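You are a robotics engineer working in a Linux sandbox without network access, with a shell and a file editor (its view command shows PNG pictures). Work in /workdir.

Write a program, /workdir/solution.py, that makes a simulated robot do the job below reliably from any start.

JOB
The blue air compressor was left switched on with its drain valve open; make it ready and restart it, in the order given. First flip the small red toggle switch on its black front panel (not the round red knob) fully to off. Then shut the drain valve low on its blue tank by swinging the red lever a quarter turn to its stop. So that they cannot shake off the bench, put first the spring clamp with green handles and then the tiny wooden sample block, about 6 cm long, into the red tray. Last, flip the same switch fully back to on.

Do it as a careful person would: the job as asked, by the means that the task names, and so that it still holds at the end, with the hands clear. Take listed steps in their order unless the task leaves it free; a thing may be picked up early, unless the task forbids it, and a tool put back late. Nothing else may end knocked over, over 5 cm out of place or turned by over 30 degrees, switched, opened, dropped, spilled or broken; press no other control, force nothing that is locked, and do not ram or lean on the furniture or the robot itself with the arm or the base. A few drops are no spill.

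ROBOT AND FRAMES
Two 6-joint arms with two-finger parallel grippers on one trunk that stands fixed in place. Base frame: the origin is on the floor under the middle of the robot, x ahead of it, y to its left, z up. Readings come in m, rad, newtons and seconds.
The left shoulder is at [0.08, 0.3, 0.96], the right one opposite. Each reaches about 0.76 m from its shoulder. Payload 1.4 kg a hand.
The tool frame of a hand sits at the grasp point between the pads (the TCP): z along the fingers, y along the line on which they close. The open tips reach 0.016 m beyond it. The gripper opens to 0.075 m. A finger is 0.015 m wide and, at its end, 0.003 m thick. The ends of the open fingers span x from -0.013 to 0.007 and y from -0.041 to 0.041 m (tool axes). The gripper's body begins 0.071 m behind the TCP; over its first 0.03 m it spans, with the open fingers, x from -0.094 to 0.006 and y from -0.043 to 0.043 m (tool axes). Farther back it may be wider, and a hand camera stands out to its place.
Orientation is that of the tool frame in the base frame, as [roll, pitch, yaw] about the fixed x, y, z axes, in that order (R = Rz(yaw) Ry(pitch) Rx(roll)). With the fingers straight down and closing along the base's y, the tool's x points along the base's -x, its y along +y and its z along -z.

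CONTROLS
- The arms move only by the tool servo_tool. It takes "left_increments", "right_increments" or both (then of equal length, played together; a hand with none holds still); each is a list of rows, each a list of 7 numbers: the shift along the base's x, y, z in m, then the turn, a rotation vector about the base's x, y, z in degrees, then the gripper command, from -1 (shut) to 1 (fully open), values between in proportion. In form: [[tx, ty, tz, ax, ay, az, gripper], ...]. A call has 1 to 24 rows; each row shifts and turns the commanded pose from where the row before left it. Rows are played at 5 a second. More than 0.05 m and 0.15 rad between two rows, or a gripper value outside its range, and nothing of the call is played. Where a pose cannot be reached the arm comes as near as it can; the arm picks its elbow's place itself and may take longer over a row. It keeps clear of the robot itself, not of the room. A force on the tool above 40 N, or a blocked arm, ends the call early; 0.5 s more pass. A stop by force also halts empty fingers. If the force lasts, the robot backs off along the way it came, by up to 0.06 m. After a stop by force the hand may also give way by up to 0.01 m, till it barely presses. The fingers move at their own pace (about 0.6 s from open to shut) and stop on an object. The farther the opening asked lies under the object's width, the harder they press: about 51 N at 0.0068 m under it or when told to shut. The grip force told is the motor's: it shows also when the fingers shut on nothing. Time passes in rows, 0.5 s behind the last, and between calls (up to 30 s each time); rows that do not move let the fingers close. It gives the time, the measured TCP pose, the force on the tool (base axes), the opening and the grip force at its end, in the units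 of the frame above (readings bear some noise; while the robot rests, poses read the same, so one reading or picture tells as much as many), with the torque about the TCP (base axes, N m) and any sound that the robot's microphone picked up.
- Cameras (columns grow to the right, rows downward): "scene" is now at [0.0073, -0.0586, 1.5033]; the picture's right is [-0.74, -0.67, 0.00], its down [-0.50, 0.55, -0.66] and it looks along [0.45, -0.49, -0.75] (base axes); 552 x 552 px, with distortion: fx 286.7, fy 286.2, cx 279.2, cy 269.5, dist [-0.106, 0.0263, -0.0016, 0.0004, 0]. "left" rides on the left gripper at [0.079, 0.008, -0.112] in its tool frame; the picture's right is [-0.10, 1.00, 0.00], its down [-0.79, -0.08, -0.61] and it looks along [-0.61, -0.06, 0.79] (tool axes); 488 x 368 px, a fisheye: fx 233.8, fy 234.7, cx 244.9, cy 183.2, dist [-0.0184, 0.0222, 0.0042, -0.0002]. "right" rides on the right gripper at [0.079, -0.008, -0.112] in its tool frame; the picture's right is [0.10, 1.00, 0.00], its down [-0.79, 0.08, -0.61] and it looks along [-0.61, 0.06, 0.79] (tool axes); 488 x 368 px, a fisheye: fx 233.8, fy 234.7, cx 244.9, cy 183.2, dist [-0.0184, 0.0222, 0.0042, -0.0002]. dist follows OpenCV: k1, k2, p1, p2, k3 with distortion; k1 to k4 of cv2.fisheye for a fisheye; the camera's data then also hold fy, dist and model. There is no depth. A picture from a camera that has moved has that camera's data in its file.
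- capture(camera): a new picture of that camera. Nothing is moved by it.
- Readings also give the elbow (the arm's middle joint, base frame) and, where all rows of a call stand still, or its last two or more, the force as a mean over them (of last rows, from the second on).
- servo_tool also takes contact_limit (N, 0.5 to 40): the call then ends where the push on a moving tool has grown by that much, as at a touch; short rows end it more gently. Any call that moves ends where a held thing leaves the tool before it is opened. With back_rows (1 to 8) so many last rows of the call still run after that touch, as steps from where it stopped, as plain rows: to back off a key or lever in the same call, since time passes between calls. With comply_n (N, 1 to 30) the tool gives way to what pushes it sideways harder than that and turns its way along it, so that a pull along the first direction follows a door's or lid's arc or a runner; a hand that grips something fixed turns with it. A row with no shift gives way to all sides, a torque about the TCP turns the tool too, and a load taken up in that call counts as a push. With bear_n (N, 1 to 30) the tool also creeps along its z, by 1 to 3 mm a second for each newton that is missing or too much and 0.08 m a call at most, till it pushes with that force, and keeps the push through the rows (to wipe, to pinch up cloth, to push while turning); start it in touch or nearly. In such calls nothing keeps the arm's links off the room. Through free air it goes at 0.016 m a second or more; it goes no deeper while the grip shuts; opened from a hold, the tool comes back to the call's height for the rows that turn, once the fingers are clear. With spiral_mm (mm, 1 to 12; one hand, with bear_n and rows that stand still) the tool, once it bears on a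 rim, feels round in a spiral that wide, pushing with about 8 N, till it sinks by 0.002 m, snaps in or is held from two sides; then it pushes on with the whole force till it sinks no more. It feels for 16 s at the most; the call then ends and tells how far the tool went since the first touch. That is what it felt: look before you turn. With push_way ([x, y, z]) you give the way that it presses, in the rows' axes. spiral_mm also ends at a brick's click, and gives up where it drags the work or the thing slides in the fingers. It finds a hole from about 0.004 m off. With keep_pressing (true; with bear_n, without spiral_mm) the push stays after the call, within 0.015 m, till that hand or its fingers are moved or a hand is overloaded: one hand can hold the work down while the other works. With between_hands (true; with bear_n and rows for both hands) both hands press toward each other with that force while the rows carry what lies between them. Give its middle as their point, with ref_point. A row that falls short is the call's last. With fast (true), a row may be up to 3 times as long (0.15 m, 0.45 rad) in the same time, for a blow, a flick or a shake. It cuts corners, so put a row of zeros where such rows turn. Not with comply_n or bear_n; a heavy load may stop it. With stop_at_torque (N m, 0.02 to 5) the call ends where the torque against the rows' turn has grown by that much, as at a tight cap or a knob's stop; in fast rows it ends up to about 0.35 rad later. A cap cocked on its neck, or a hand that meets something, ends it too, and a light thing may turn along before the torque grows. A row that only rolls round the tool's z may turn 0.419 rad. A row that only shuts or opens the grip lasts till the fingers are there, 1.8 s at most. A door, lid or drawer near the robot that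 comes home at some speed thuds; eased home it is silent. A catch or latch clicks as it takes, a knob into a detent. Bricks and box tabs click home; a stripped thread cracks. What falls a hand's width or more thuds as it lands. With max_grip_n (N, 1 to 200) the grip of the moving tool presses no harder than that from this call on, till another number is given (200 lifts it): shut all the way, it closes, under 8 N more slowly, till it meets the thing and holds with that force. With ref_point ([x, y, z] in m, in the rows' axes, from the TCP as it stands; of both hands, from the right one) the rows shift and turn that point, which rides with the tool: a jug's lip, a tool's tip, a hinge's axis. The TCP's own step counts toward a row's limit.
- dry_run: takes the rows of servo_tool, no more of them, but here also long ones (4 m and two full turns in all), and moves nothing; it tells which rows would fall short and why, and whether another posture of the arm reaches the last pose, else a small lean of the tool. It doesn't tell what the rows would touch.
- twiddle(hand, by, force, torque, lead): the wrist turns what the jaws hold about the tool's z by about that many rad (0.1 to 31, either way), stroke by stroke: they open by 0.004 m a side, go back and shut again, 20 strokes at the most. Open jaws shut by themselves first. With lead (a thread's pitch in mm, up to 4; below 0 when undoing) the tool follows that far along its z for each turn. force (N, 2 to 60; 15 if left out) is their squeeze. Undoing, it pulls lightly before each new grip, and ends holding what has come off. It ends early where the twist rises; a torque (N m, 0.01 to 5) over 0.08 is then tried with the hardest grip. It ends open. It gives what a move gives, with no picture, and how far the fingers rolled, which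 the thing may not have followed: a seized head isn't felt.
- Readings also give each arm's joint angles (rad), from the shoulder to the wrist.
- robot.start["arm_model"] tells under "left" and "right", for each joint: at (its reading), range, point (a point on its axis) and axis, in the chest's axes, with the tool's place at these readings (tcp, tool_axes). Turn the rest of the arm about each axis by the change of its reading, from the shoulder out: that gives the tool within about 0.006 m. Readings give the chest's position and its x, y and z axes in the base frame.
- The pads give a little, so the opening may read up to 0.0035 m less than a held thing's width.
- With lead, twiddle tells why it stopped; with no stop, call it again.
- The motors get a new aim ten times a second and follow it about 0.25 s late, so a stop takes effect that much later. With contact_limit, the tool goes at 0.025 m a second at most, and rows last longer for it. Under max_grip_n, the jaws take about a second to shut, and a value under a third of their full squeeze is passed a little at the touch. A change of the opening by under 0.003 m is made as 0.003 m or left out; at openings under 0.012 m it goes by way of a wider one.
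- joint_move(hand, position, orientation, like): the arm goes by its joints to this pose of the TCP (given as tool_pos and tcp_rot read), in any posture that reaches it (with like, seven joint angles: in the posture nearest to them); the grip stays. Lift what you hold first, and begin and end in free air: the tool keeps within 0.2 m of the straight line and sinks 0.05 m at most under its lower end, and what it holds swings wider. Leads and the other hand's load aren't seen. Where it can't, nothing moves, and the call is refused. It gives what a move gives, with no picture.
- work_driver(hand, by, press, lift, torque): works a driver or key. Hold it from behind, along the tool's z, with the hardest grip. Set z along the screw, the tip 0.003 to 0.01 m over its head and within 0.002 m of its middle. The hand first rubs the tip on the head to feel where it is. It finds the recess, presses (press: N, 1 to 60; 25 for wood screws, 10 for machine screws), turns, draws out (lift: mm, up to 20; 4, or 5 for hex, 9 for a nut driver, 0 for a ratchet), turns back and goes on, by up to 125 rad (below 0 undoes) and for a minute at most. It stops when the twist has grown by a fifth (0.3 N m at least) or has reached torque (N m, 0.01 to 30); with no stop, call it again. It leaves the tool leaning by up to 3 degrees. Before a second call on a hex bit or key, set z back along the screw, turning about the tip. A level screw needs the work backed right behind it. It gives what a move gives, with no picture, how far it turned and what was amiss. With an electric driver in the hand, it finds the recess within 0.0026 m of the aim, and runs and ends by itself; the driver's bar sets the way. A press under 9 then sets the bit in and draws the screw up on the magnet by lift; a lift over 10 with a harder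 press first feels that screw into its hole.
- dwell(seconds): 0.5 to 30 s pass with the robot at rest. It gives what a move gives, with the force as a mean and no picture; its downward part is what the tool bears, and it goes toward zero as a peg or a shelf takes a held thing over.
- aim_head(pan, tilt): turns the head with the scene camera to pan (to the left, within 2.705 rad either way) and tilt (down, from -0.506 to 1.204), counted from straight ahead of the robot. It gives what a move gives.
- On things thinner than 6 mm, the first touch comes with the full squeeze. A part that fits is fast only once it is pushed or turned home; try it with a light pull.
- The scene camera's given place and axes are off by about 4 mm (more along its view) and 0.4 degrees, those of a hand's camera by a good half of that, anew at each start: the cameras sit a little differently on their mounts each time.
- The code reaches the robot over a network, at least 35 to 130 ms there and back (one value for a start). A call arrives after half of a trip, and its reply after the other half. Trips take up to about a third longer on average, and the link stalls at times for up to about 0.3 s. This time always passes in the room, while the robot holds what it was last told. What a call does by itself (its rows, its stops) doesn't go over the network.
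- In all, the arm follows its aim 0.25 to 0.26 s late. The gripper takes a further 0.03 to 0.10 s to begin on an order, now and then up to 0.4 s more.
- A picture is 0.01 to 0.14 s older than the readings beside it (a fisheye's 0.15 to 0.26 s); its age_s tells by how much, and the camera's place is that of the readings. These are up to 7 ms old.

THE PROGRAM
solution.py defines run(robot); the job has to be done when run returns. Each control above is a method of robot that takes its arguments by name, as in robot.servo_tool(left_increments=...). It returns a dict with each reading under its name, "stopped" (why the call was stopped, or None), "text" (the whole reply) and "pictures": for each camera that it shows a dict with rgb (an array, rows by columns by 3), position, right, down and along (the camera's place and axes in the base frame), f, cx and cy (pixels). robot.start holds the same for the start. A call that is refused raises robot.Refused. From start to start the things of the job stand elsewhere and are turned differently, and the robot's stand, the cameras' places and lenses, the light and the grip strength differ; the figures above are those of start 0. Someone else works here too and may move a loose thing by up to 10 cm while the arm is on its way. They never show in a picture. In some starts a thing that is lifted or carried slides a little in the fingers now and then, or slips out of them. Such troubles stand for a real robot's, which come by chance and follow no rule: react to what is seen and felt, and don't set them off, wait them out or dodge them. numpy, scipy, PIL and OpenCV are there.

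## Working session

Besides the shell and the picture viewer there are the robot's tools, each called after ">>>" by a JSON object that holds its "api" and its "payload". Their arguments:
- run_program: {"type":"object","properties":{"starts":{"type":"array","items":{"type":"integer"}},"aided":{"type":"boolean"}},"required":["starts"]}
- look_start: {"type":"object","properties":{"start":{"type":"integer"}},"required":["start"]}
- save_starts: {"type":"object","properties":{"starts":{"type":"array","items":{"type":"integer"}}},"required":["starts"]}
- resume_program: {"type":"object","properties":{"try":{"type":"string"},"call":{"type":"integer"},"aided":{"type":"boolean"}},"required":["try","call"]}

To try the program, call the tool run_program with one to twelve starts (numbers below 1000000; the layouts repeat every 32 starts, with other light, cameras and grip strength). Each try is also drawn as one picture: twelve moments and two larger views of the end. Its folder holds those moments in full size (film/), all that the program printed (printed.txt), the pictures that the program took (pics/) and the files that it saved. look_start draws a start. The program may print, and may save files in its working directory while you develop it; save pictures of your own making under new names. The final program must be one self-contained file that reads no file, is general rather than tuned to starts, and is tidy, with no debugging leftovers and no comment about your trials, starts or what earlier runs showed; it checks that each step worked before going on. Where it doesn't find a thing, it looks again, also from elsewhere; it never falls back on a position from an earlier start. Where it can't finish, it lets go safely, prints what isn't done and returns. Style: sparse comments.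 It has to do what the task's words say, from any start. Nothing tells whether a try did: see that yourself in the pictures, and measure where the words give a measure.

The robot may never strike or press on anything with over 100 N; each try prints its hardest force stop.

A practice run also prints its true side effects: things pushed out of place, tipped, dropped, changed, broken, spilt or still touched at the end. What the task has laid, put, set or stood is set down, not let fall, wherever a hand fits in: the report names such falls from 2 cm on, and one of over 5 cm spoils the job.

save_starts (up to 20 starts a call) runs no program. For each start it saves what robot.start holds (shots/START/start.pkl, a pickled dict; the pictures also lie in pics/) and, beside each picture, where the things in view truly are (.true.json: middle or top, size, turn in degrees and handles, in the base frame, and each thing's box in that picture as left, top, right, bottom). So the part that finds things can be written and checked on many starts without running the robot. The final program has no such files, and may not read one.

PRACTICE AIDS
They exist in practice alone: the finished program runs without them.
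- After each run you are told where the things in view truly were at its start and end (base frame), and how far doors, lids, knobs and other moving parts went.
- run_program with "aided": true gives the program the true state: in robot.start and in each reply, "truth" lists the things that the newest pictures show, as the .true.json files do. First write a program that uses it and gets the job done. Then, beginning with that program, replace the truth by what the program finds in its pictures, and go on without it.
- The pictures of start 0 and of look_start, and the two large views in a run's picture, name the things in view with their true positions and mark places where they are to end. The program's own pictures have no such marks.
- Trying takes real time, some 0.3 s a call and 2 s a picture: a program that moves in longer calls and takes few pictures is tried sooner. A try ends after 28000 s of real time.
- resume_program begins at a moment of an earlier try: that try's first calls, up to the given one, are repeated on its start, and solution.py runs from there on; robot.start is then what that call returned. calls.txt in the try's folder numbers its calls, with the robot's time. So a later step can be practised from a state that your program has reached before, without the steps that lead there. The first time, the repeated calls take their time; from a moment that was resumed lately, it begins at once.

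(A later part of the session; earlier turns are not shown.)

```bash
cd /workdir && cat dev/parts/30_vision.py
```

```text
# Vision: shapes are laid over a picture and moved until their outlines sit on colour edges.

class View:
    """A picture with its camera. `hidden` marks the pixels that cannot show the bench."""

    def __init__(self, picture):
        self.rgb = picture['rgb']
        self.p = np.array(picture['position'], float)
        self.R = Rotation.from_matrix(np.array([picture[k] for k in ('right', 'down', 'along')]).T).as_matrix()
        self.f, self.c = np.array([picture['f'], picture['fy']]), np.array([picture['cx'], picture['cy']])
        self.k, self.fisheye = np.array(picture['dist'], float), picture['model'] == 'fisheye'
        self.hidden = np.zeros(self.rgb.shape[:2], np.uint8)
        self.maps = colour_maps(self.rgb)
        if self.fisheye:
            v, u = np.indices(self.hidden.shape)
            radius = np.hypot(u - self.c[0], v - self.c[1]).astype(int)
            lit = np.bincount(radius.ravel(), self.rgb.max(2).ravel()) / np.maximum(np.bincount(radius.ravel()), 1)
            self.hidden[radius > np.nonzero(lit > 25)[0].max(initial=0) - 10] = 1

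    def project(self, points):
        Q, k = (points - self.p) @ self.R, self.k
        if self.fisheye:
            r = np.hypot(Q[..., 0], Q[..., 1]) + 1e-12
            t = np.minimum(np.arctan2(r, Q[..., 2]), 1.7)
            return Q[..., :2] * (t * np.polyval([*k[::-1], 1], t * t) / r)[..., None] * self.f + self.c
        x, y = np.moveaxis(Q[..., :2] / np.maximum(Q[..., 2:], 1e-3), -1, 0)
        r2 = np.minimum(x * x + y * y, 4.0)
        g = 1 + r2 * (k[0] + r2 * (k[1] + r2 * k[4]))
        return np.stack([x * g + 2 * k[2] * x * y + k[3] * (r2 + 2 * x * x),
                         y * g + k[2] * (r2 + 2 * y * y) + 2 * k[3] * x * y], -1) * self.f + self.c

    def moved(self, p, R):
        view = copy.copy(self)
        view.p, view.R = p, R
        return view

    def cover(self, mask, points, margin):
        uv = np.clip(self.project(points), -3000, 3000).astype(np.int32)
        hull = cv2.convexHull(uv)
        cv2.fillConvexPoly(mask, hull, 1)
        cv2.polylines(mask, [hull], True, 1, 2 * margin + 1)

    def without(self, parts, margin):
        """The same view with these convex parts hidden."""
        view = copy.copy(self)
        view.hidden = self.hidden.copy()
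        for corners in parts:
            view.cover(view.hidden, corners, margin)
        return view

    def onto_level(self, points, z):
        ray = points - self.p
        return (self.p + ray * ((z - self.p[2]) / np.minimum(ray[..., 2], -1e-6))[..., None])[..., :2]


def colour_maps(rgb):
    """Channels scaled so that a step of 1 is a clear edge of the thing they are named for."""
    r, g, b = np.moveaxis(cv2.GaussianBlur(rgb.astype(np.float32), (0, 0), 0.7), -1, 0)
    total = r + g + b + 30
    light = np.log(total)
    return {'red': np.clip(np.minimum(r - 2 * g + b, r - b) / total, 0, None) / 0.11,
            'green': np.clip(np.minimum(g - r, g - b) / total + 0.06, 0, None) / 0.06,
            'blue': np.clip(np.minimum(b - r, 2 * (g - r)) / total + 0.04, 0, None) / 0.12,
            'bright': light / 0.5, 'shade': -light / 0.2, 'dark': -np.log(r + 15) / 0.25,
            'pale': np.log((b + 10) / (r + 10) ** 0.7) / 0.1, 'glare': (b > 240).astype(np.float32),
            'brown': np.log((r + 10) / (g + 10)) / 0.05}


def sample(image, uv, outside=0.0):
    flat = uv.reshape(-1, uv.shape[-2], 2).astype(np.float32)
    return cv2.remap(image, flat[..., 0], flat[..., 1], cv2.INTER_LINEAR, borderValue=outside).reshape(uv.shape[:-1])


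def inside(polygon, points):
    edge = np.roll(polygon, -1, 0) - polygon
    rel = points[:, None] - polygon
    return (edge[:, 0] * rel[..., 1] - edge[:, 1] * rel[..., 0] > 0).all(1)


class Outline:
    """Points along the silhouettes of a shape's parts, each a mix of two corners."""

    def __init__(self, view, shape, step):
        corners = np.vstack([c for _, c in shape])
        axis = corners.mean(0) - view.p
        axis /= np.linalg.norm(axis)
        across = np.cross(axis, view.R[:, 1])
        across /= -np.linalg.norm(across)
        ray = corners - view.p
        flat = ray @ np.stack([across, np.cross(axis, across)], -1) / np.maximum(ray @ axis, 1e-3)[:, None]
        uv = view.project(corners)
        pieces, fronts, first = [], [], 0
        for part, (channel, own) in enumerate(shape):
            a = first + cv2.convexHull(flat[first:first + len(own)].astype(np.float32), returnPoints=False)[:, 0]
            b, first = np.roll(a, -1), first + len(own)
            ends = np.r_[0, np.cumsum(np.linalg.norm(uv[a] - uv[b], axis=1) + 1e-6)]
            n = int(np.clip(ends[-1] / step, 12, 120))
            at = (np.arange(n) + 0.5) * ends[-1] / n
            k = np.searchsorted(ends, at) - 1
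            t = (at - ends[k]) / np.diff(ends)[k]
            points = corners[a[k]] + t[:, None] * (corners[b[k]] - corners[a[k]]) - view.p
            points = points @ np.stack([across, np.cross(axis, across)], -1) / np.maximum(points @ axis, 1e-3)[:, None]
            points += 0.02 * (points - flat[a].mean(0)) * (1 if channel != 'shade' else -1)
            keep = np.full(n, channel is not None)
            for front in fronts:
                keep &= ~inside(front, points)
            fronts.append(flat[a])
            pieces.append((np.full(n, part)[keep], a[k][keep], b[k][keep], t[keep]))
        self.part, self.a, self.b, self.t = map(np.concatenate, zip(*pieces))
        self.channels = [channel for channel, _ in shape]

    def points(self, shape, ahead=0.0):
        corners = np.vstack([c for _, c in shape])
        return corners[self.a] + (self.t + ahead)[:, None] * (corners[self.b] - corners[self.a])

    def drawn(self, shape, project):
        """Places and outward normals."""
        uv = project(self.points(shape))
        d = project(self.points(shape, 0.01)) - uv
        return uv, np.stack([d[:, 1], -d[:, 0]], -1) / (np.linalg.norm(d, axis=1, keepdims=True) + 1e-12)

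    def read(self, maps, uv):
        """Each point's own channel at uv (points, n, 2)."""
        values = np.zeros(uv.shape[:-1], np.float32)
        for part in np.unique(self.part):
            values[self.part == part] = sample(maps[self.channels[part]], uv[self.part == part])
        return values

    def contrast(self, maps, hidden, uv, normal, gap):
        """How clear the edge is (-1 to 1) and whether it is in sight, at uv (points, n, 2)."""
        inner, outer = uv - gap * normal[:, None], uv + gap * normal[:, None]
        seen = sample(hidden.astype(np.float32), uv, 1.0) < 0.01
        return np.clip(self.read(maps, inner) - self.read(maps, outer), -1, 1) * seen, seen


def at_pose(shape, pose):
    return [(channel, placed(corners, pose)) for channel, corners in shape]


def blurred(maps, shape, sigma):
    return {c: cv2.GaussianBlur(maps[c], (0, 0), sigma) for c, _ in shape if c}


def grid(reach, step):
    line = np.arange(-int(reach / step), int(reach / step) + 1) * step
    return np.stack(np.meshgrid(line, line), -1).reshape(-1, 2).astype(float)


def match(view, shape):
    """Per part: the mean clearness of its outline in sight, and the share of the outline that is in sight."""
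    outline = Outline(view, shape, 3)
    uv, normal = outline.drawn(shape, view.project)
    value, seen = outline.contrast(view.maps, view.hidden, uv[:, None], normal, 2.0)
    total, count, sight = (np.bincount(outline.part, w, len(shape)) for w in (value[:, 0], None, seen[:, 0]))
    return total / np.maximum(sight, 1), sight / np.maximum(count, 1)


def likeness(view, shape, least_sight, in_glare=0.0):
    """How well a shape fits all round: half its outline's mean clearness, half that of the worst stretch."""
    outline = Outline(view, shape, 1.5)
    uv, normal = outline.drawn(shape, view.project)
    slack = 0.0012 * view.f[0] / np.linalg.norm(shape[0][1].mean(0) - view.p)
    probes = uv[:, None] + np.linspace(-slack, slack, 5)[:, None] * normal[:, None]
    value, seen = outline.contrast(view.maps, view.hidden, probes, normal, 2.0)
    seen = seen.all(1)
    if seen.mean() < least_sight:
        return 0.0
    value = np.where(sample(view.maps['glare'], uv - 2 * normal) > 0.5, np.maximum(value.max(1), in_glare), value.max(1))[seen]
    window = np.ones(len(value) * len(shape) // 7 + 1)
    return (value.mean() + np.convolve(np.tile(value, 2), window / len(window), 'valid').min()) / 2


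def refine(model, x, mean, sigma, reaches=(7, 5, 3, 2)):
    """Fits x to the edges nearby; model(x) gives (view, shape), and x has a prior (mean, sigma)."""
    x, mean, sigma = (np.array(v, float) for v in (x, mean, sigma))
    for reach in reaches:
        view, shape = model(x)
        outline = Outline(view, shape, 3)
        uv, normal = outline.drawn(shape, view.project)
        along = np.arange(-reach, reach + 0.1, 0.5)
        probes = uv[:, None] + along[:, None] * normal[:, None]
        drop = outline.read(view.maps, probes - normal[:, None]) - outline.read(view.maps, probes + normal[:, None])
        best = np.clip((drop * np.exp(-0.5 * (along / reach) ** 2)).argmax(1), 1, len(along) - 2)
        before, peak, after = (drop[np.arange(len(uv)), best + i] for i in (-1, 0, 1))
        offset = along[best] + np.clip(0.25 * (before - after) / np.minimum(before - 2 * peak + after, -1e-6), -0.5, 0.5)
        weight = np.clip(peak / 0.5 - 0.3, 0, 1) * (sample(view.hidden.astype(np.float32), probes, 1.0).max(1) < 0.01)
        J = np.zeros((len(uv), len(x)))
        for i, nudge in enumerate(np.eye(len(x)) * 1e-4):
            moved_view, moved = model(x + nudge)
            J[:, i] = ((moved_view.project(outline.points(moved)) - uv) * normal).sum(1) / 1e-4
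        step = np.zeros(len(x))
        for scale in (reach, reach / 2, reach / 3, reach / 3):
            w = weight * 0.2 / (1 + ((offset - J @ step) / scale) ** 2) ** 2
            step = np.linalg.solve(J.T @ (w[:, None] * J) + np.diag(sigma ** -2), J.T @ (w * offset) + (mean - x) / sigma ** 2)
        x = x + step
    return x


def search(view, shape, centre, reach, yaws, cell=0.09, pixel=0.003, keep=3):
    """Likely poses (x, y, yaw) of a shape on the bench within `reach` of `centre`, best first."""
    corners = np.vstack([c for _, c in shape])
    level = BENCH + corners[:, 2].mean()
    n = int((reach + cell + 2 * np.abs(corners[:, :2]).max()) / pixel)
    floor = grid(n, 1) * pixel + centre
    source = view.project(np.c_[floor, np.full(len(floor), level)]).reshape(2 * n + 1, -1, 2)
    maps = blurred({c: sample(view.maps[c], source) for c, _ in shape if c}, shape, 0.8)
    hidden = sample(view.hidden.astype(np.float32), source, 1.0)
    tiles = 2 * int(np.ceil(reach / (2 * cell) - 0.5)) + 1
    shifts, found = grid(reach / tiles / pixel + 0.5, 1), []
    for middle in centre + grid(tiles // 2, 1) * 2 * reach / tiles:
        for yaw in yaws:
            posed = at_pose(shape, (*middle, yaw))
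            outline = Outline(view, posed, 0.008 * view.f[0] / np.linalg.norm(np.r_[middle, level] - view.p))
            uv, normal = outline.drawn(posed, lambda P: (view.onto_level(P, level) - centre) / pixel + n)
            value, seen = outline.contrast(maps, hidden, uv[:, None] + shifts, -normal, 1.3)
            score = value.sum(0) / np.maximum(seen.sum(0), 0.8 * len(uv))
            found.append((score.max(), (*(middle + shifts[score.argmax()] * pixel), yaw)))
    poses = []
    for _, pose in sorted(found, reverse=True):
        if len(poses) < keep and all(np.hypot(pose[0] - p[0], pose[1] - p[1]) > 0.02 or
                                     abs(wrap(pose[2] - p[2])) > 0.6 for p in poses):
            poses.append(np.array(pose))
    return poses


def align(views, error, doubt, shape):
    """The joint error with which a shape of known place roughly covers its image; views(error) gives the View."""
    view, shifts, best = views(error), grid(54, 3), (-np.inf,)
    maps = blurred(view.maps, shape, 2.0)
    for roll, ahead in itertools.product((-4 * DEG, 0, 4 * DEG), (-0.015, 0, 0.015)):
        trial = view.moved(view.p + ahead * view.R[:, 2], view.R @ rot(2, roll))
        outline = Outline(trial, shape, 5)
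        uv, normal = outline.drawn(shape, trial.project)
        value = outline.contrast(maps, view.hidden, uv[:, None] + shifts, normal, 3.0)[0]
        k = value.mean(0).argmax()
        if value[:, k].mean() > best[0]:
            clear = value[:, k] > 0.3
            best = value[:, k].mean(), outline.points(shape)[clear], uv[clear] + shifts[k]
    _, points, uv = best
    return least_squares(lambda x: np.r_[0.1 * (views(x).project(points) - uv).ravel(), (x - error) / doubt],
                         error, x_scale=0.01).x


def redness(view, shape, part):
    """Sum over a part's image of how far it is red rather than not."""
    mask = np.zeros_like(view.hidden)
    view.cover(mask, shape[part][1], 0)
    return (np.minimum(view.maps['red'][(mask > 0) & (view.hidden == 0)], 1) - 0.5).sum()


def woody(view, corners, brightness):
    """Whether what these corners enclose is mostly of the colour of wood, and so bright against the picture."""
    mask = np.zeros_like(view.hidden)
    view.cover(mask, (3 * corners + corners.mean(0)) / 4, 0)
    face = (mask > 0) & (view.hidden == 0)
    r, g, b = view.rgb[face].T.astype(float)
    bright = r + g + b > brightness * np.percentile(view.rgb[::4, ::4].sum(2)[view.hidden[::4, ::4] == 0], 75)
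    return (bright & (r > 0.92 * np.maximum(g, b)) & (view.maps['red'][face] < 0.5)).sum() > 0.7 * face.sum() + 4


def rating(view, thing, pose, floor=0.0):
    shape = [(channel, corners + floor * UP) for channel, corners in at_pose(thing.shape, pose)]
    if thing.name != 'block':
        return likeness(view, shape, 0.25 if thing is TRAY and view.fisheye else 0.55)
    (_, top), (_, body) = shape
    if not (woody(view, top, 0.6) and woody(view, body, 0.2)):
        return 0.0
    # Where glare drowns the edges of the top, the shaded sides have to tell.
    return likeness(view, shape[:1], 0.55, 0.8 * match(view, shape)[0][1])


def candidates(view, thing, centre, reach, cell):
    yaws = np.arange(0, thing.period, 10 * DEG)
    return [pose for n in sorted({thing.known_by, len(thing.shape)})
            for pose in search(view, thing.shape[:n], centre, reach, yaws, cell, thing.pixel, 8 if reach > 0.2 else 5)]


def fitted(view, shape, pose):
    return refine(lambda x: (view, at_pose(shape, x)), pose, pose, (0.05, 0.05, 0.5), (4, 3, 2, 2))


def bench_edge(view, pose):
    """Where the bench ends in front of the compressor, in its frame: at the first long step from light to dark."""
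    ahead = np.arange(-0.25, -0.7, -0.004)
    uv = view.project(placed(box(ahead, np.arange(-0.45, 0.45, 0.01), (0,)), pose)).reshape(len(ahead), -1, 2)
    light, seen = sample(view.maps['bright'], uv), sample(view.hidden.astype(np.float32), uv, 1.0) < 0.01
    seen = seen[:-3] & seen[3:]
    drop = (np.clip(light[:-3] - light[3:], -0.25, 0.25) * seen).sum(1) / np.maximum(seen.sum(1), 20)
    return min(ahead[:-3][drop > 0.16][:1], default=-0.7) - 0.015


def find_compressor(view, shape):
    """Its pose, looked for around the bluest spots of the picture, or None."""
    floor = grid(1.2, 0.02)
    blue = cv2.GaussianBlur(np.minimum(view.maps['blue'], 1) * (view.hidden == 0), (0, 0), 5)
    blue = sample(blue, view.project(np.c_[floor, np.full(len(floor), BENCH + TANK_Z)]))
    for _ in range(4):
        seed = floor[blue.argmax()]
        blue[np.linalg.norm(floor - seed, axis=1) < 0.2] = 0
        yaws = np.arctan2(seed[1], seed[0]) + np.arange(-56, 57, 8) * DEG
        poses = search(view, shape, seed * (1 - 0.08 / max(np.hypot(*seed), 0.1)), 0.13, yaws, 0.05, 0.005, 3)
        for pose in (fitted(view, shape, pose) for pose in poses):
            clear, sight = match(view, at_pose(shape, pose))
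            if clear @ sight > 4:
                return pose
    return None
```

```bash
cd /workdir && cat dev/parts/60_world.py
```

```text
class World:
    """What is known of the bench: poses (x, y, yaw) of its things and the angles of switch and lever."""

    def __init__(self, robot):
        self.robot, self.arms = robot, [Arm(robot, side) for side in ('left', 'right')]
        self.poses, self.forms, self.angles = {}, {}, np.array([SWITCH_THROW, np.pi / 2])
        self.refuted = []  # places where the head camera saw a thing and the hand camera did not
        self.handled, self.edge = set(), -1.0
        self.eye = self.without_arms(View(robot.start['pictures']['scene']))
        self.centre = self.eye.onto_level(self.eye.p + self.eye.R[:, 2], BENCH)

    def rest(self, arm):
        """A posture high up and off to the side of the work."""
        dx, dy = self.centre - arm.chain.base[:2]
        return np.array([np.clip(np.arctan2(dy, dx) + arm.sign * 70 * DEG, -1.6, 1.6), -0.5, 1.75, 0.55, 0, 0])

    def wake(self):
        for arm in self.arms:
            p, R = arm.pose()
            lifted = arm.solve(p + np.linspace(0, max(BENCH + 0.1 - p[2], 0), 3)[1:, None] * UP, R)[0]
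            arm.go(*lifted, arm.raised(lifted[-1], 0.12), np.r_[arm.q[0], self.rest(arm)[1:]], self.rest(arm))

    def employ(self, arm):
        """Parks all arms but this one."""
        for other in self.arms:
            if other is not arm and np.abs(other.q - self.rest(other)).max() > 0.25:
                other.travel(self.rest(other), self.poses)

    def overview(self, spot):
        """A picture of the head camera, aimed at a spot on the bench."""
        self.robot.aim_head(pan=float(np.arctan2(spot[1], spot[0])),
                            tilt=float(min(np.arctan2(self.eye.p[2] - BENCH, np.hypot(*spot)), 1.2)))
        self.robot.dwell(seconds=0.5)
        return self.without_arms(View(self.robot.capture(camera='scene')['pictures']['scene']))

    def without_arms(self, view):
        for arm in self.arms:
            view = arm.hidden_in(view)
        return view

    def survey(self):
        """Finds compressor and tray with the head camera, and the timber that stands in the way."""
        first = self.centre
        for turn in (0.0, 0.3, -0.3, 0.7, -0.7, 1.2, -1.2):
            self.centre = rot(2, turn)[:2, :2] @ first
            self.employ(None)
            pose = find_compressor(self.overview(self.centre), compressor_shape(*self.angles))
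            if pose is None:
                continue
            self.poses['compressor'], self.centre = pose, placed(np.array([-0.26, -0.03, 0]), pose)[:2]
            self.employ(None)
            view = self.overview(rot(2, turn / 2)[:2, :2] @ self.centre)
            self.poses['compressor'] = fitted(view, compressor_shape(*self.angles), pose)
            self.edge = bench_edge(view, self.poses['compressor'])
            if self.spot(view, [TRAY], 0.5):
                self.mind_timber(view, self.eye)
                for name in FORMS:
                    self.spot(view, self.looks_of(name), 0.55)
                return
        raise Trouble('compressor and tray were not found')

    def mind_timber(self, *views):
        for view in views:
            if 'timber' not in self.poses:
                self.spot(view, [TIMBER], 0.6)

    def looks_of(self, name):
        return FORMS[name] if name in self.handled else FORMS[name][:1]

    def keep(self, thing, pose):
        self.forms[thing.name], self.poses[thing.name] = thing, pose

    def others(self, *names):
        """The parts of the things on the bench but these."""
        shapes = {key: thing.shape for key, thing in self.forms.items() if key not in names}
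        shapes['compressor'] = [(None, HOUSING), (None, TANK)]
        return [placed(corners, self.poses[key]) for key in shapes.keys() & self.poses for _, corners in shapes[key]]

    def in_tray(self, places, slack=0.0):
        x, y, yaw = self.poses['tray']
        return (np.abs((places[..., :2] - [x, y]) @ rot(2, yaw)[:2, :2]) - slack < TRAY_FLOOR_HALF).all(-1)

    def floor(self, pose):
        return TRAY_FLOOR * self.in_tray(pose)

    def edges(self, thing, pose):
        """The parts of a thing that it is fitted by, raised if it lies in the tray."""
        lift = self.floor(pose) * UP if thing.grips else 0.0
        return [(channel, corners + lift) for channel, corners in thing.shape[:thing.known_by]]

    def belief(self, view, thing, pose):
        """The rating of a thing at a pose, without what stands in front of it; 0 where it cannot be."""
        x, y, yaw = self.poses['compressor']
        if (pose[:2] - [x, y]) @ [np.cos(yaw), np.sin(yaw)] < self.edge:
            return 0.0
        if not thing.grips:
            return rating(view, thing, pose)
        ends = placed(np.vstack([np.vstack([c, c.mean(0)]) for _, c in self.edges(thing, pose)]), pose)
        sight = (view.p - ends) / np.linalg.norm(view.p - ends, axis=1, keepdims=True)
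        rays = ends + np.arange(0, 0.12, 0.004)[:, None, None] * sight
        screens = [placed(box(*ranges), self.poses[name]) for name in self.forms.keys() & self.poses.keys() - {thing.name}
                   for ranges, outside in box_distances(rays, name, self.poses[name]) if outside.min() < 0]
        return rating(view.without(screens, 0), thing, pose, self.floor(pose))

    def spot(self, view, forms, least, not_at=()):
        """Looks for a thing all over the work place."""
        name, found = forms[0].name, [(0.0, 0.0, None, None)]
        beyond = [] if view.fisheye else [placed(box((self.edge - 0.02, self.edge - 0.3), (y, y + 0.1), (0,)),
                                                 self.poses['compressor']) for y in np.arange(-0.5, 0.5, 0.1)]
        areas = [(view.without(beyond + (self.others(name) if name != 'tray' else []), 1), self.centre, 0.36)]
        if forms[0].grips:
            areas.append((view.without(self.others(name, 'tray'), 0), self.poses['tray'][:2], 0.12))
        for rank, thing in enumerate(forms):
            for part, centre, reach in areas:
                for pose in candidates(part, thing, centre, reach, 0.12):
                    pose = fitted(part, self.edges(thing, pose), pose)
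                    if all(np.hypot(*(pose - p)[:2]) > 0.03 for p in not_at):
                        score = self.belief(part, thing, pose)
                        far = max(np.hypot(*(pose[:2] - self.centre)) - 0.25, 0)
                        found.append((score - far - 0.1 * (rank > 0) if score > least else 0.0, score, thing, pose))
            if max(entry[0] for entry in found) > 0.7:
                break
        merit, score, thing, pose = max(found, key=lambda entry: entry[0])
        trace('spot', name, np.round(sorted((f[0] for f in found), reverse=True)[:4], 2), versus(name, pose))  # dev
        if merit > 0:
            self.keep(thing, pose)
            snap(view, [at_pose(thing.shape, pose)], name)  # dev
        return merit > 0

    def landmarks(self, arm, views, with_tray):
        """The known things that a hand's picture shows, and the arm's error as measured by them."""
        compressor = at_pose(compressor_shape(*self.angles), self.poses['compressor'])[2:]
        for marks in [at_pose(TRAY.shape, self.poses['tray']) + compressor] * with_tray + [compressor]:
            if match(views(arm.error), marks)[1].sum() > 0.35:
                error = align(views, arm.error, arm.DOUBT, marks)
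                error = refine(lambda x: (views(x), marks), error, arm.error, arm.DOUBT, (10, 6, 4, 3))
                clear, sight = match(views(error), marks)
                sure = clear @ sight > 1.2 if marks is compressor else clear[0] > 0.75 and sight[0] > 0.3
                if sure and np.abs((error - arm.error) / arm.DOUBT).max() < 3:
                    return marks, error
        return [], arm.error

    def look_down(self, arm, forms, near, reach=0.13):
        """Looks for a thing with the hand camera, and measures the arm's error by it and by its neighbours."""
        views, name = arm.look(), forms[0].name
        marks, error = self.landmarks(arm, views, name != 'tray')
        searched = views(error).without(self.others(name, 'tray', 'clamp', 'block'), 2)

        def fit(thing, pose, doubt):
            edges, guess = self.edges(thing, pose), np.r_[error, pose]
            x = refine(lambda x: (views(x[:6]), at_pose(edges, x[6:]) + marks), guess, guess,
                       np.r_[arm.DOUBT, doubt], (10, 7, 5, 3, 2))
            expected = np.hypot(*(x[6:8] - near[:2])) < 0.025 and abs(wrap(x[8] - near[2], thing.period)) < 0.2
            return self.belief(views(x[:6]), thing, x[6:]) + 0.15 * expected, thing, x

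        best = fit(self.forms.get(name, forms[0]), near, (0.006, 0.006, 0.06))
        for thing in forms:
            if best[0] < 0.85:
                fits = [fit(thing, pose, (0.05, 0.05, 0.5)) for pose in candidates(searched, thing, near[:2], reach, 0.045)]
                best = max(best, *fits, key=lambda entry: entry[0] - 0.1 * (entry[1] is not forms[0]))
        score, thing, x = best
        if score < 0.62:
            trace('look', name, 'NOT SEEN %.2f' % score); snap(views(error), [marks] * bool(marks), 'miss')  # dev
            return False
        x[8] = near[2] + wrap(x[8] - near[2], thing.period)
        trace('look', name, arm.side, '%.2f' % score, 'marks %d' % len(marks), np.round(x[:6] * 1000), 'dp', np.round((arm.chain.fk(arm.read + x[:6])[0] - arm.chain.fk(arm.read)[0]) * 1000), 'change', np.round((x[6:] - near) * [1000, 1000, 57]), versus(name, x[6:]))  # dev
        snap(views(x[:6]), [at_pose(self.edges(thing, x[6:]), x[6:]) + marks], name)  # dev
        arm.error = x[:6]
        self.keep(thing, x[6:])
        return True

    def look_at_panel(self, arm):
        """Measures the arm's error against the compressor, and reads switch and lever."""
        views, guess = arm.look(), np.r_[0.8 * arm.error, self.poses['compressor'], self.angles]
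        doubt = np.r_[arm.DOUBT, 0.002, 0.002, 0.02, 0.4, 0.4]

        def model(x):
            return views(x[:6]), at_pose(compressor_shape(*x[9:]), x[6:9])
        x = np.r_[align(views, arm.error, arm.DOUBT, model(guess)[1]), guess[6:]]
        x = refine(model, x, guess, doubt, (8, 6, 4))
        for part, control in enumerate((SWITCH, VALVE)):
            trials = [np.r_[x[:9 + part], angle, x[10 + part:]] for angle in np.linspace(*control.ends, 13)]
            x = max(trials, key=lambda trial: redness(*model(trial), part))
        guess[9:] = x[9:]
        x = refine(model, x, guess, doubt, (5, 4, 3, 2))
        clear, sight = match(*model(x))
        snap(model(x)[0], [model(x)[1]], 'panel')  # dev
        trace('panel', arm.side, np.round(x[:6] * 1000), 'dp', np.round((arm.chain.fk(arm.read + x[:6])[0] - arm.chain.fk(arm.read)[0]) * 1000), 'angles', np.round(x[9:] / DEG, 1), 'true', now('compressor switch'), now('tank drain valve'), np.round(clear, 1), np.round(sight[:2], 1))  # dev
        if clear @ sight < 1.2:
            return np.zeros(2, bool)
        read = (clear[:2] > 0.55) & (sight[:2] > 0.4)
        arm.error, self.poses['compressor'], self.angles = x[:6], x[6:9], np.where(read, x[9:], self.angles)
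        return read
```

```bash
cd /workdir && cat dev/parts/80_carry.py dev/parts/90_run.py
```

```text
# Carrying: arm, hold and resting place are chosen together by what they cost in clearance and reach.

RELEASE = 0.014


class Hold(NamedTuple):
    """A hand's pose in the frame of the thing that it takes."""
    p: np.ndarray
    R: np.ndarray
    opening: float

    def at(self, pose, floor=0.0):
        turn = rot(2, pose[..., 2])
        return apply(turn, self.p) + pose * [1, 1, 0] + (BENCH + floor) * UP, turn @ self.R


class Way(NamedTuple):
    """A way to hold a thing, the fingers leaning about the line on which they close."""
    arm: Arm
    thing: Thing
    place: float
    heading: float
    width: float
    lean: float

    def hold(self, margin=RELEASE, tilt=0.0):
        opening, top = min(self.width + margin, 0.074), self.thing.shape[0][1][:, 2].max()
        R = rot(2, self.heading) @ rot(1, self.lean) @ rot(0, tilt) @ np.diag([-1.0, 1.0, -1.0])
        p = [self.place, 0, 0] - R @ [-0.002, 0, 0.008]
        p[2] = max(top - 0.03, 0.003) - (box((-0.01, 0.007), (-opening / 2, opening / 2), TIP[2:]) @ R[2]).min()
        return Hold(p, R, opening)

    def strain(self, world, hold, poses, floor=0.0):
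        """How awkward it is to come down on the thing at these poses."""
        q, spare = self.arm.solve(*hold.at(poses, floor))
        cost, fine = np.full(len(q), np.inf), spare > 0.04
        if fine.any():
            column = self.arm.raised(q[fine, None], np.array([0, 0.025, 0.06, HOVER]))
            fingers, rest, height = np.min(self.arm.gaps(column, hold.opening, world.poses, [self.thing.name]), -1)
            cost[fine] = np.where((fingers > 0.001) & (rest > 0.005) & (height > 0.012), 0, np.inf)
            cost[fine] += 3 * short(fingers, 0.015) + 3 * short(rest, 0.028) + short(height, 0.04) + short(spare[fine], 0.25)
        return cost

    def joints(self, world, hold, pose, height=0.0):
        return self.arm.raised(self.arm.solve(*hold.at(pose, world.floor(pose)))[0], height)

    def holding(self):
        return abs(self.arm.width + 0.002 - self.width) < 0.008

    def pick(self, world):
        """The cost and the hold for taking the thing where it lies."""
        pose, options = world.poses[self.thing.name], []
        for margin, tilt in itertools.product((0.028, 0.016), (0.0, -10 * DEG, 10 * DEG)):
            hold = self.hold(margin, tilt)
            away = np.abs(self.joints(world, hold, pose, HOVER) - self.arm.q).max()
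            cost = 2 * abs(tilt) + self.lean ** 2 + 2 * short(hold.opening - self.width, 0.028) + 0.25 * min(away, 0.8)
            options.append((cost + self.strain(world, hold, pose[None], world.floor(pose))[0], hold))
        return min(options, key=lambda option: option[0])

    def landings(self, world, poses, costs):
        """The most promising of these resting places and a sample of the others, with their full costs."""
        spare = self.arm.solve(*self.hold().at(poses))[1]
        order = np.argsort(costs + short(spare, 0.25))
        order = order[(spare[order] > 0.04) & np.isfinite(costs[order])]
        order = np.r_[order[:30], order[30::len(order) // 90 + 1]]
        return poses[order], costs[order] + self.strain(world, self.hold(), poses[order])


def ways(world, thing):
    return [Way(arm, thing, place, heading + flip, width, lean * DEG) for arm, (place, heading, width), flip, lean
            in itertools.product(world.arms, thing.grips, (0, np.pi), range(-48, 49, 8))]


def footprints(world, thing, places, step):
    """Poses of a thing at these places, how far each is from other things, and which of its points are in the tray."""
    tray = world.poses['tray']
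    poses = np.array([(*place, tray[2] + yaw) for place in places for yaw in np.arange(0, 2 * np.pi, step)])
    corners = np.unique(np.vstack([np.vstack([c, (c + c.mean(0)) / 2]) for _, c in thing.shape]) * [1, 1, 0], axis=0)
    points = carried(corners + (BENCH + 0.01) * UP, poses * [1, 1, 0], rot(2, poses[:, 2]))
    return poses, distance(points, world.poses, [thing.name]).min(1), world.in_tray(points)


def tray_places(world, thing):
    tray = world.poses['tray']
    poses, gap, within = footprints(world, thing, grid(0.1, 0.011) @ rot(2, tray[2])[:2, :2].T + tray[:2], 15 * DEG)
    keep = within.all(1) & (gap > 0.003)
    poses, costs = poses[keep], 4 * short(gap[keep], 0.022)
    if thing.name == 'clamp' and 'block' in world.poses and not world.in_tray(world.poses['block']):
        following = world.forms['block']
        free = tray_places(world, following)
        wishes = [(way.landings(world, *free), min(way.pick(world)[0], 2.5)) for way in ways(world, following)]
        wanted, worth = np.vstack([at for (at, _), _ in wishes]), np.concatenate([c + first for (_, c), first in wishes])
        best = np.argsort(worth)[:500]
        points = carried(following.shape[0][1] * [1, 1, 0.5] + BENCH * UP, wanted[best] * [1, 1, 0], rot(2, wanted[best, 2]))
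        costs += [np.min(worth[best] + 4 * short(distance(points, {'clamp': pose}).min(1), 0.022), initial=6)
                  for pose in poses]
    return poses, costs


def plan_carry(world, name, may_relay):
    """The way to hold a thing, and a place on the bench if it first has to be put nearer."""
    thing = world.forms[name]
    free, options = tray_places(world, thing), ways(world, thing)
    taking = np.array([way.pick(world)[0] for way in options])
    laying = np.array([way.landings(world, *free)[1].min(initial=np.inf) for way in options])
    k = (taking + laying).argmin()
    best = taking[k] + laying[k], k, None
    if may_relay and best[0] > laying.min() + 3:
        poses, gap, within = footprints(world, thing, world.centre + grid(0.08, 0.026), 30 * DEG)
        keep = (gap > 0.025) & ~within.any(1)
        poses = poses[keep]
        onward = np.min([options[j].strain(world, options[j].hold(0.028), poses) + options[j].lean ** 2 + laying[j]
                         for j in laying.argsort()[:5]], 0) + short(gap[keep], 0.05) + 2
        for k in taking.argsort()[:8]:
            places, costs = options[k].landings(world, poses, onward)
            if taking[k] + costs.min(initial=np.inf) < best[0]:
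                best = taking[k] + costs.min(), k, places[costs.argmin()]
    cost, k, relay = best
    if cost == np.inf:
        raise Trouble('the %s is out of reach' % name)
    trace('carry', name, options[k].arm.side, 'cost %.2f pick %.2f lay %.2f (best %.2f) lean %.0f width %.3f ' % (cost, taking[k], laying[k], laying.min(), options[k].lean / DEG, options[k].width), 'RELAY' * (relay is not None))  # dev
    return options[k], relay


def differs(a, b):
    return np.hypot(*(a - b)[:2]) > 0.015 or abs(wrap(a[2] - b[2])) > 0.15


def take(world, way):
    """Comes down on a thing, looking at it from two heights, and lifts it. False if it has to be planned anew."""
    arm, name = way.arm, way.thing.name
    world.employ(arm)
    limit, near = way.pick(world)[0] + 1.5, False
    for _ in range(6):
        (cost, hold), before = way.pick(world), world.poses[name]
        if cost > limit or world.forms[name] is not way.thing:
            return False
        arm.set_grip(hold.opening)
        if near:
            arm.travel(way.joints(world, hold, before, 0.04), world.poses, within=0.004)
        else:
            arm.travel(arm.vantage(way.joints(world, hold, before), at_pose(way.thing.shape, before), world.poses), world.poses)
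        if not world.look_down(arm, FORMS[name], before):
            world.refuted.append(world.poses.pop(name))
            return False
        if near and not differs(before, world.poses[name]):
            break
        near = not differs(before, world.poses[name])
    else:
        return False
    pose = world.poses.pop(name)
    arm.go(way.joints(world, hold, pose, 0.025), within=0.002)
    arm.go(way.joints(world, hold, pose), step=0.012, within=0.002)
    arm.open_to(0.0, max_grip_n=200)
    trace('gripped', name, arm.width, np.round((arm.pose()[0] - hold.at(pose)[0]) * 1000), arm.force)  # dev
    if not way.holding():
        arm.open_to(hold.opening)
        arm.go(arm.raised(arm.q, HOVER))
        return False
    arm.load, arm.origin = [(corners - way.hold().p) @ way.hold().R for _, corners in way.thing.shape], arm.q
    arm.go(arm.raised(arm.q, HOVER), step=0.02)
    trace('lifted', name, arm.width)  # dev
    return way.holding()


def berth(world, way, like=None):
    """The best pose in the tray for the held thing; of equal ones, that most like a former choice."""
    poses, costs = way.landings(world, *tray_places(world, way.thing))
    if costs.min(initial=np.inf) == np.inf:
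        raise Trouble('no room for the %s in the tray' % way.thing.name)
    if like is not None:
        costs += 3 * np.linalg.norm((poses - like)[:, :2], axis=1) + 0.5 * np.abs(wrap(poses[:, 2] - like[2]))
    trace('berth', np.round(poses[costs.argmin()] - world.poses['tray'], 3), '%.2f' % costs.min())  # dev
    return poses[costs.argmin()]


def lay(world, way, relay):
    """Sets the held thing down in the tray or at the relay place, and looks where it has come to lie."""
    arm, hold = way.arm, way.hold()
    pose = berth(world, way) if relay is None else relay
    for _ in range(3 * (relay is None)):
        tray, before = world.poses['tray'], pose
        arm.travel(arm.vantage(way.joints(world, hold, pose), at_pose(TRAY.shape, tray), world.poses), world.poses)
        if not world.look_down(arm, [TRAY], tray):
            raise Trouble('the tray is not where it was')
        pose = berth(world, way, pose)
        if not differs(tray, world.poses['tray']) and abs(wrap(pose[2] - before[2])) < 0.6:
            break
    arm.travel(way.joints(world, hold, pose, 0.08), world.poses, within=0.003)
    if not way.holding():
        raise Trouble('the %s slipped' % way.thing.name)
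    arm.go(way.joints(world, hold, pose, 0.025), step=0.02, within=0.002)
    arm.go(way.joints(world, hold, pose, -0.002), step=0.012, within=0.003)
    trace('down', arm.width, np.round((arm.pose()[0] - hold.at(pose, world.floor(pose))[0]) * 1000), arm.force)  # dev
    if arm.pose()[0][2] > hold.at(pose, world.floor(pose))[0][2] + 0.012:
        arm.go(way.joints(world, hold, pose, HOVER))
        raise Trouble('the %s did not get down' % way.thing.name)
    arm.open_to(hold.opening)
    arm.load = []
    down = arm.q
    arm.go(arm.raised(down, 0.08), step=0.02)
    arm.travel(arm.vantage(down, at_pose(way.thing.shape, pose), world.poses), world.poses)
    world.look_down(arm, FORMS[way.thing.name], pose)


def let_go(world):
    """Whatever still hangs in a hand is set down where it was taken."""
    for arm in world.arms:
        if arm.load and arm.width > 0.008:
            arm.travel(arm.raised(arm.origin, HOVER), world.poses)
            arm.go(arm.raised(arm.origin, 0.025), arm.origin, step=0.015, within=0.003)
            arm.open_to(min(arm.width + RELEASE, 0.075))
            arm.go(arm.raised(arm.q, HOVER))
        arm.load = []


def locate(world, name):
    """Finds a thing with the head camera, else with the hand cameras from all over the work place."""
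    world.employ(None)
    for turn in (0.0, 0.35, -0.35):
        view = world.overview(rot(2, turn)[:2, :2] @ world.centre)
        world.spot(view, [TRAY], 0.5)
        if world.spot(view, FORMS[name], 0.55, world.refuted):
            return
    for place in [world.poses['tray'][:2], *sorted(world.centre + grid(0.14, 0.13), key=lambda p: np.hypot(*p))]:
        arm = min(world.arms, key=lambda arm: np.hypot(*(place - arm.chain.base[:2])))
        dx, dy = place - arm.chain.base[:2]
        R = tool_rot(np.arctan2(dy, dx), np.arange(80, 25, -5) * DEG)
        q, spare = arm.solve(np.r_[place, BENCH] - 0.19 * R[..., 2], R)
        q = q[(spare > 0.05) & (np.min(arm.gaps(q, 0.075, world.poses), 0) > 0.03)]
        if len(q):
            world.employ(arm)
            arm.set_grip(0.075)
            arm.travel(q[0], world.poses)
            if world.look_down(arm, FORMS[name], np.r_[place, 0.0]):
                return
    world.refuted.clear()
    raise Trouble('the %s was not found' % name)


def put_in_tray(world, name):
    world.poses.pop(name, None)
    relays = 0
    for _ in range(8):
        if name not in world.poses:
            locate(world, name)
        if world.in_tray(placed(np.vstack([c for _, c in world.forms[name].shape]), world.poses[name]), 0.01).all():
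            return
        way, relay = plan_carry(world, name, relays < 2)
        try:
            if take(world, way):
                lay(world, way, relay)
                relays += relay is not None
        except Trouble as trouble:
            print('Trying again:', trouble)
        let_go(world)
    raise Trouble('the %s did not get into the tray' % name)


def run(robot):
    world = World(robot)
    steps = [('switch off', set_control, SWITCH, -SWITCH_THROW), ('drain valve shut', set_control, VALVE, 0.0),
             ('clamp into the tray', put_in_tray, 'clamp'), ('block into the tray', put_in_tray, 'block'),
             ('switch on', set_control, SWITCH, SWITCH_THROW)]
    world.wake()
    for _ in range(4):
        try:
            let_go(world)
            world.survey()
            while steps:
                label, action, *arguments = steps[0]
                action(world, *arguments)
                print('Done:', label)
                steps.pop(0)
            break
        except (Trouble, robot.Refused) as trouble:
            print('Trouble:', trouble)
    try:
        let_go(world)
        world.employ(None)
    except (Trouble, robot.Refused) as trouble:
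        print('Trouble:', trouble)
    if steps:
        print('Not done:', ', '.join(step[0] for step in steps))
```

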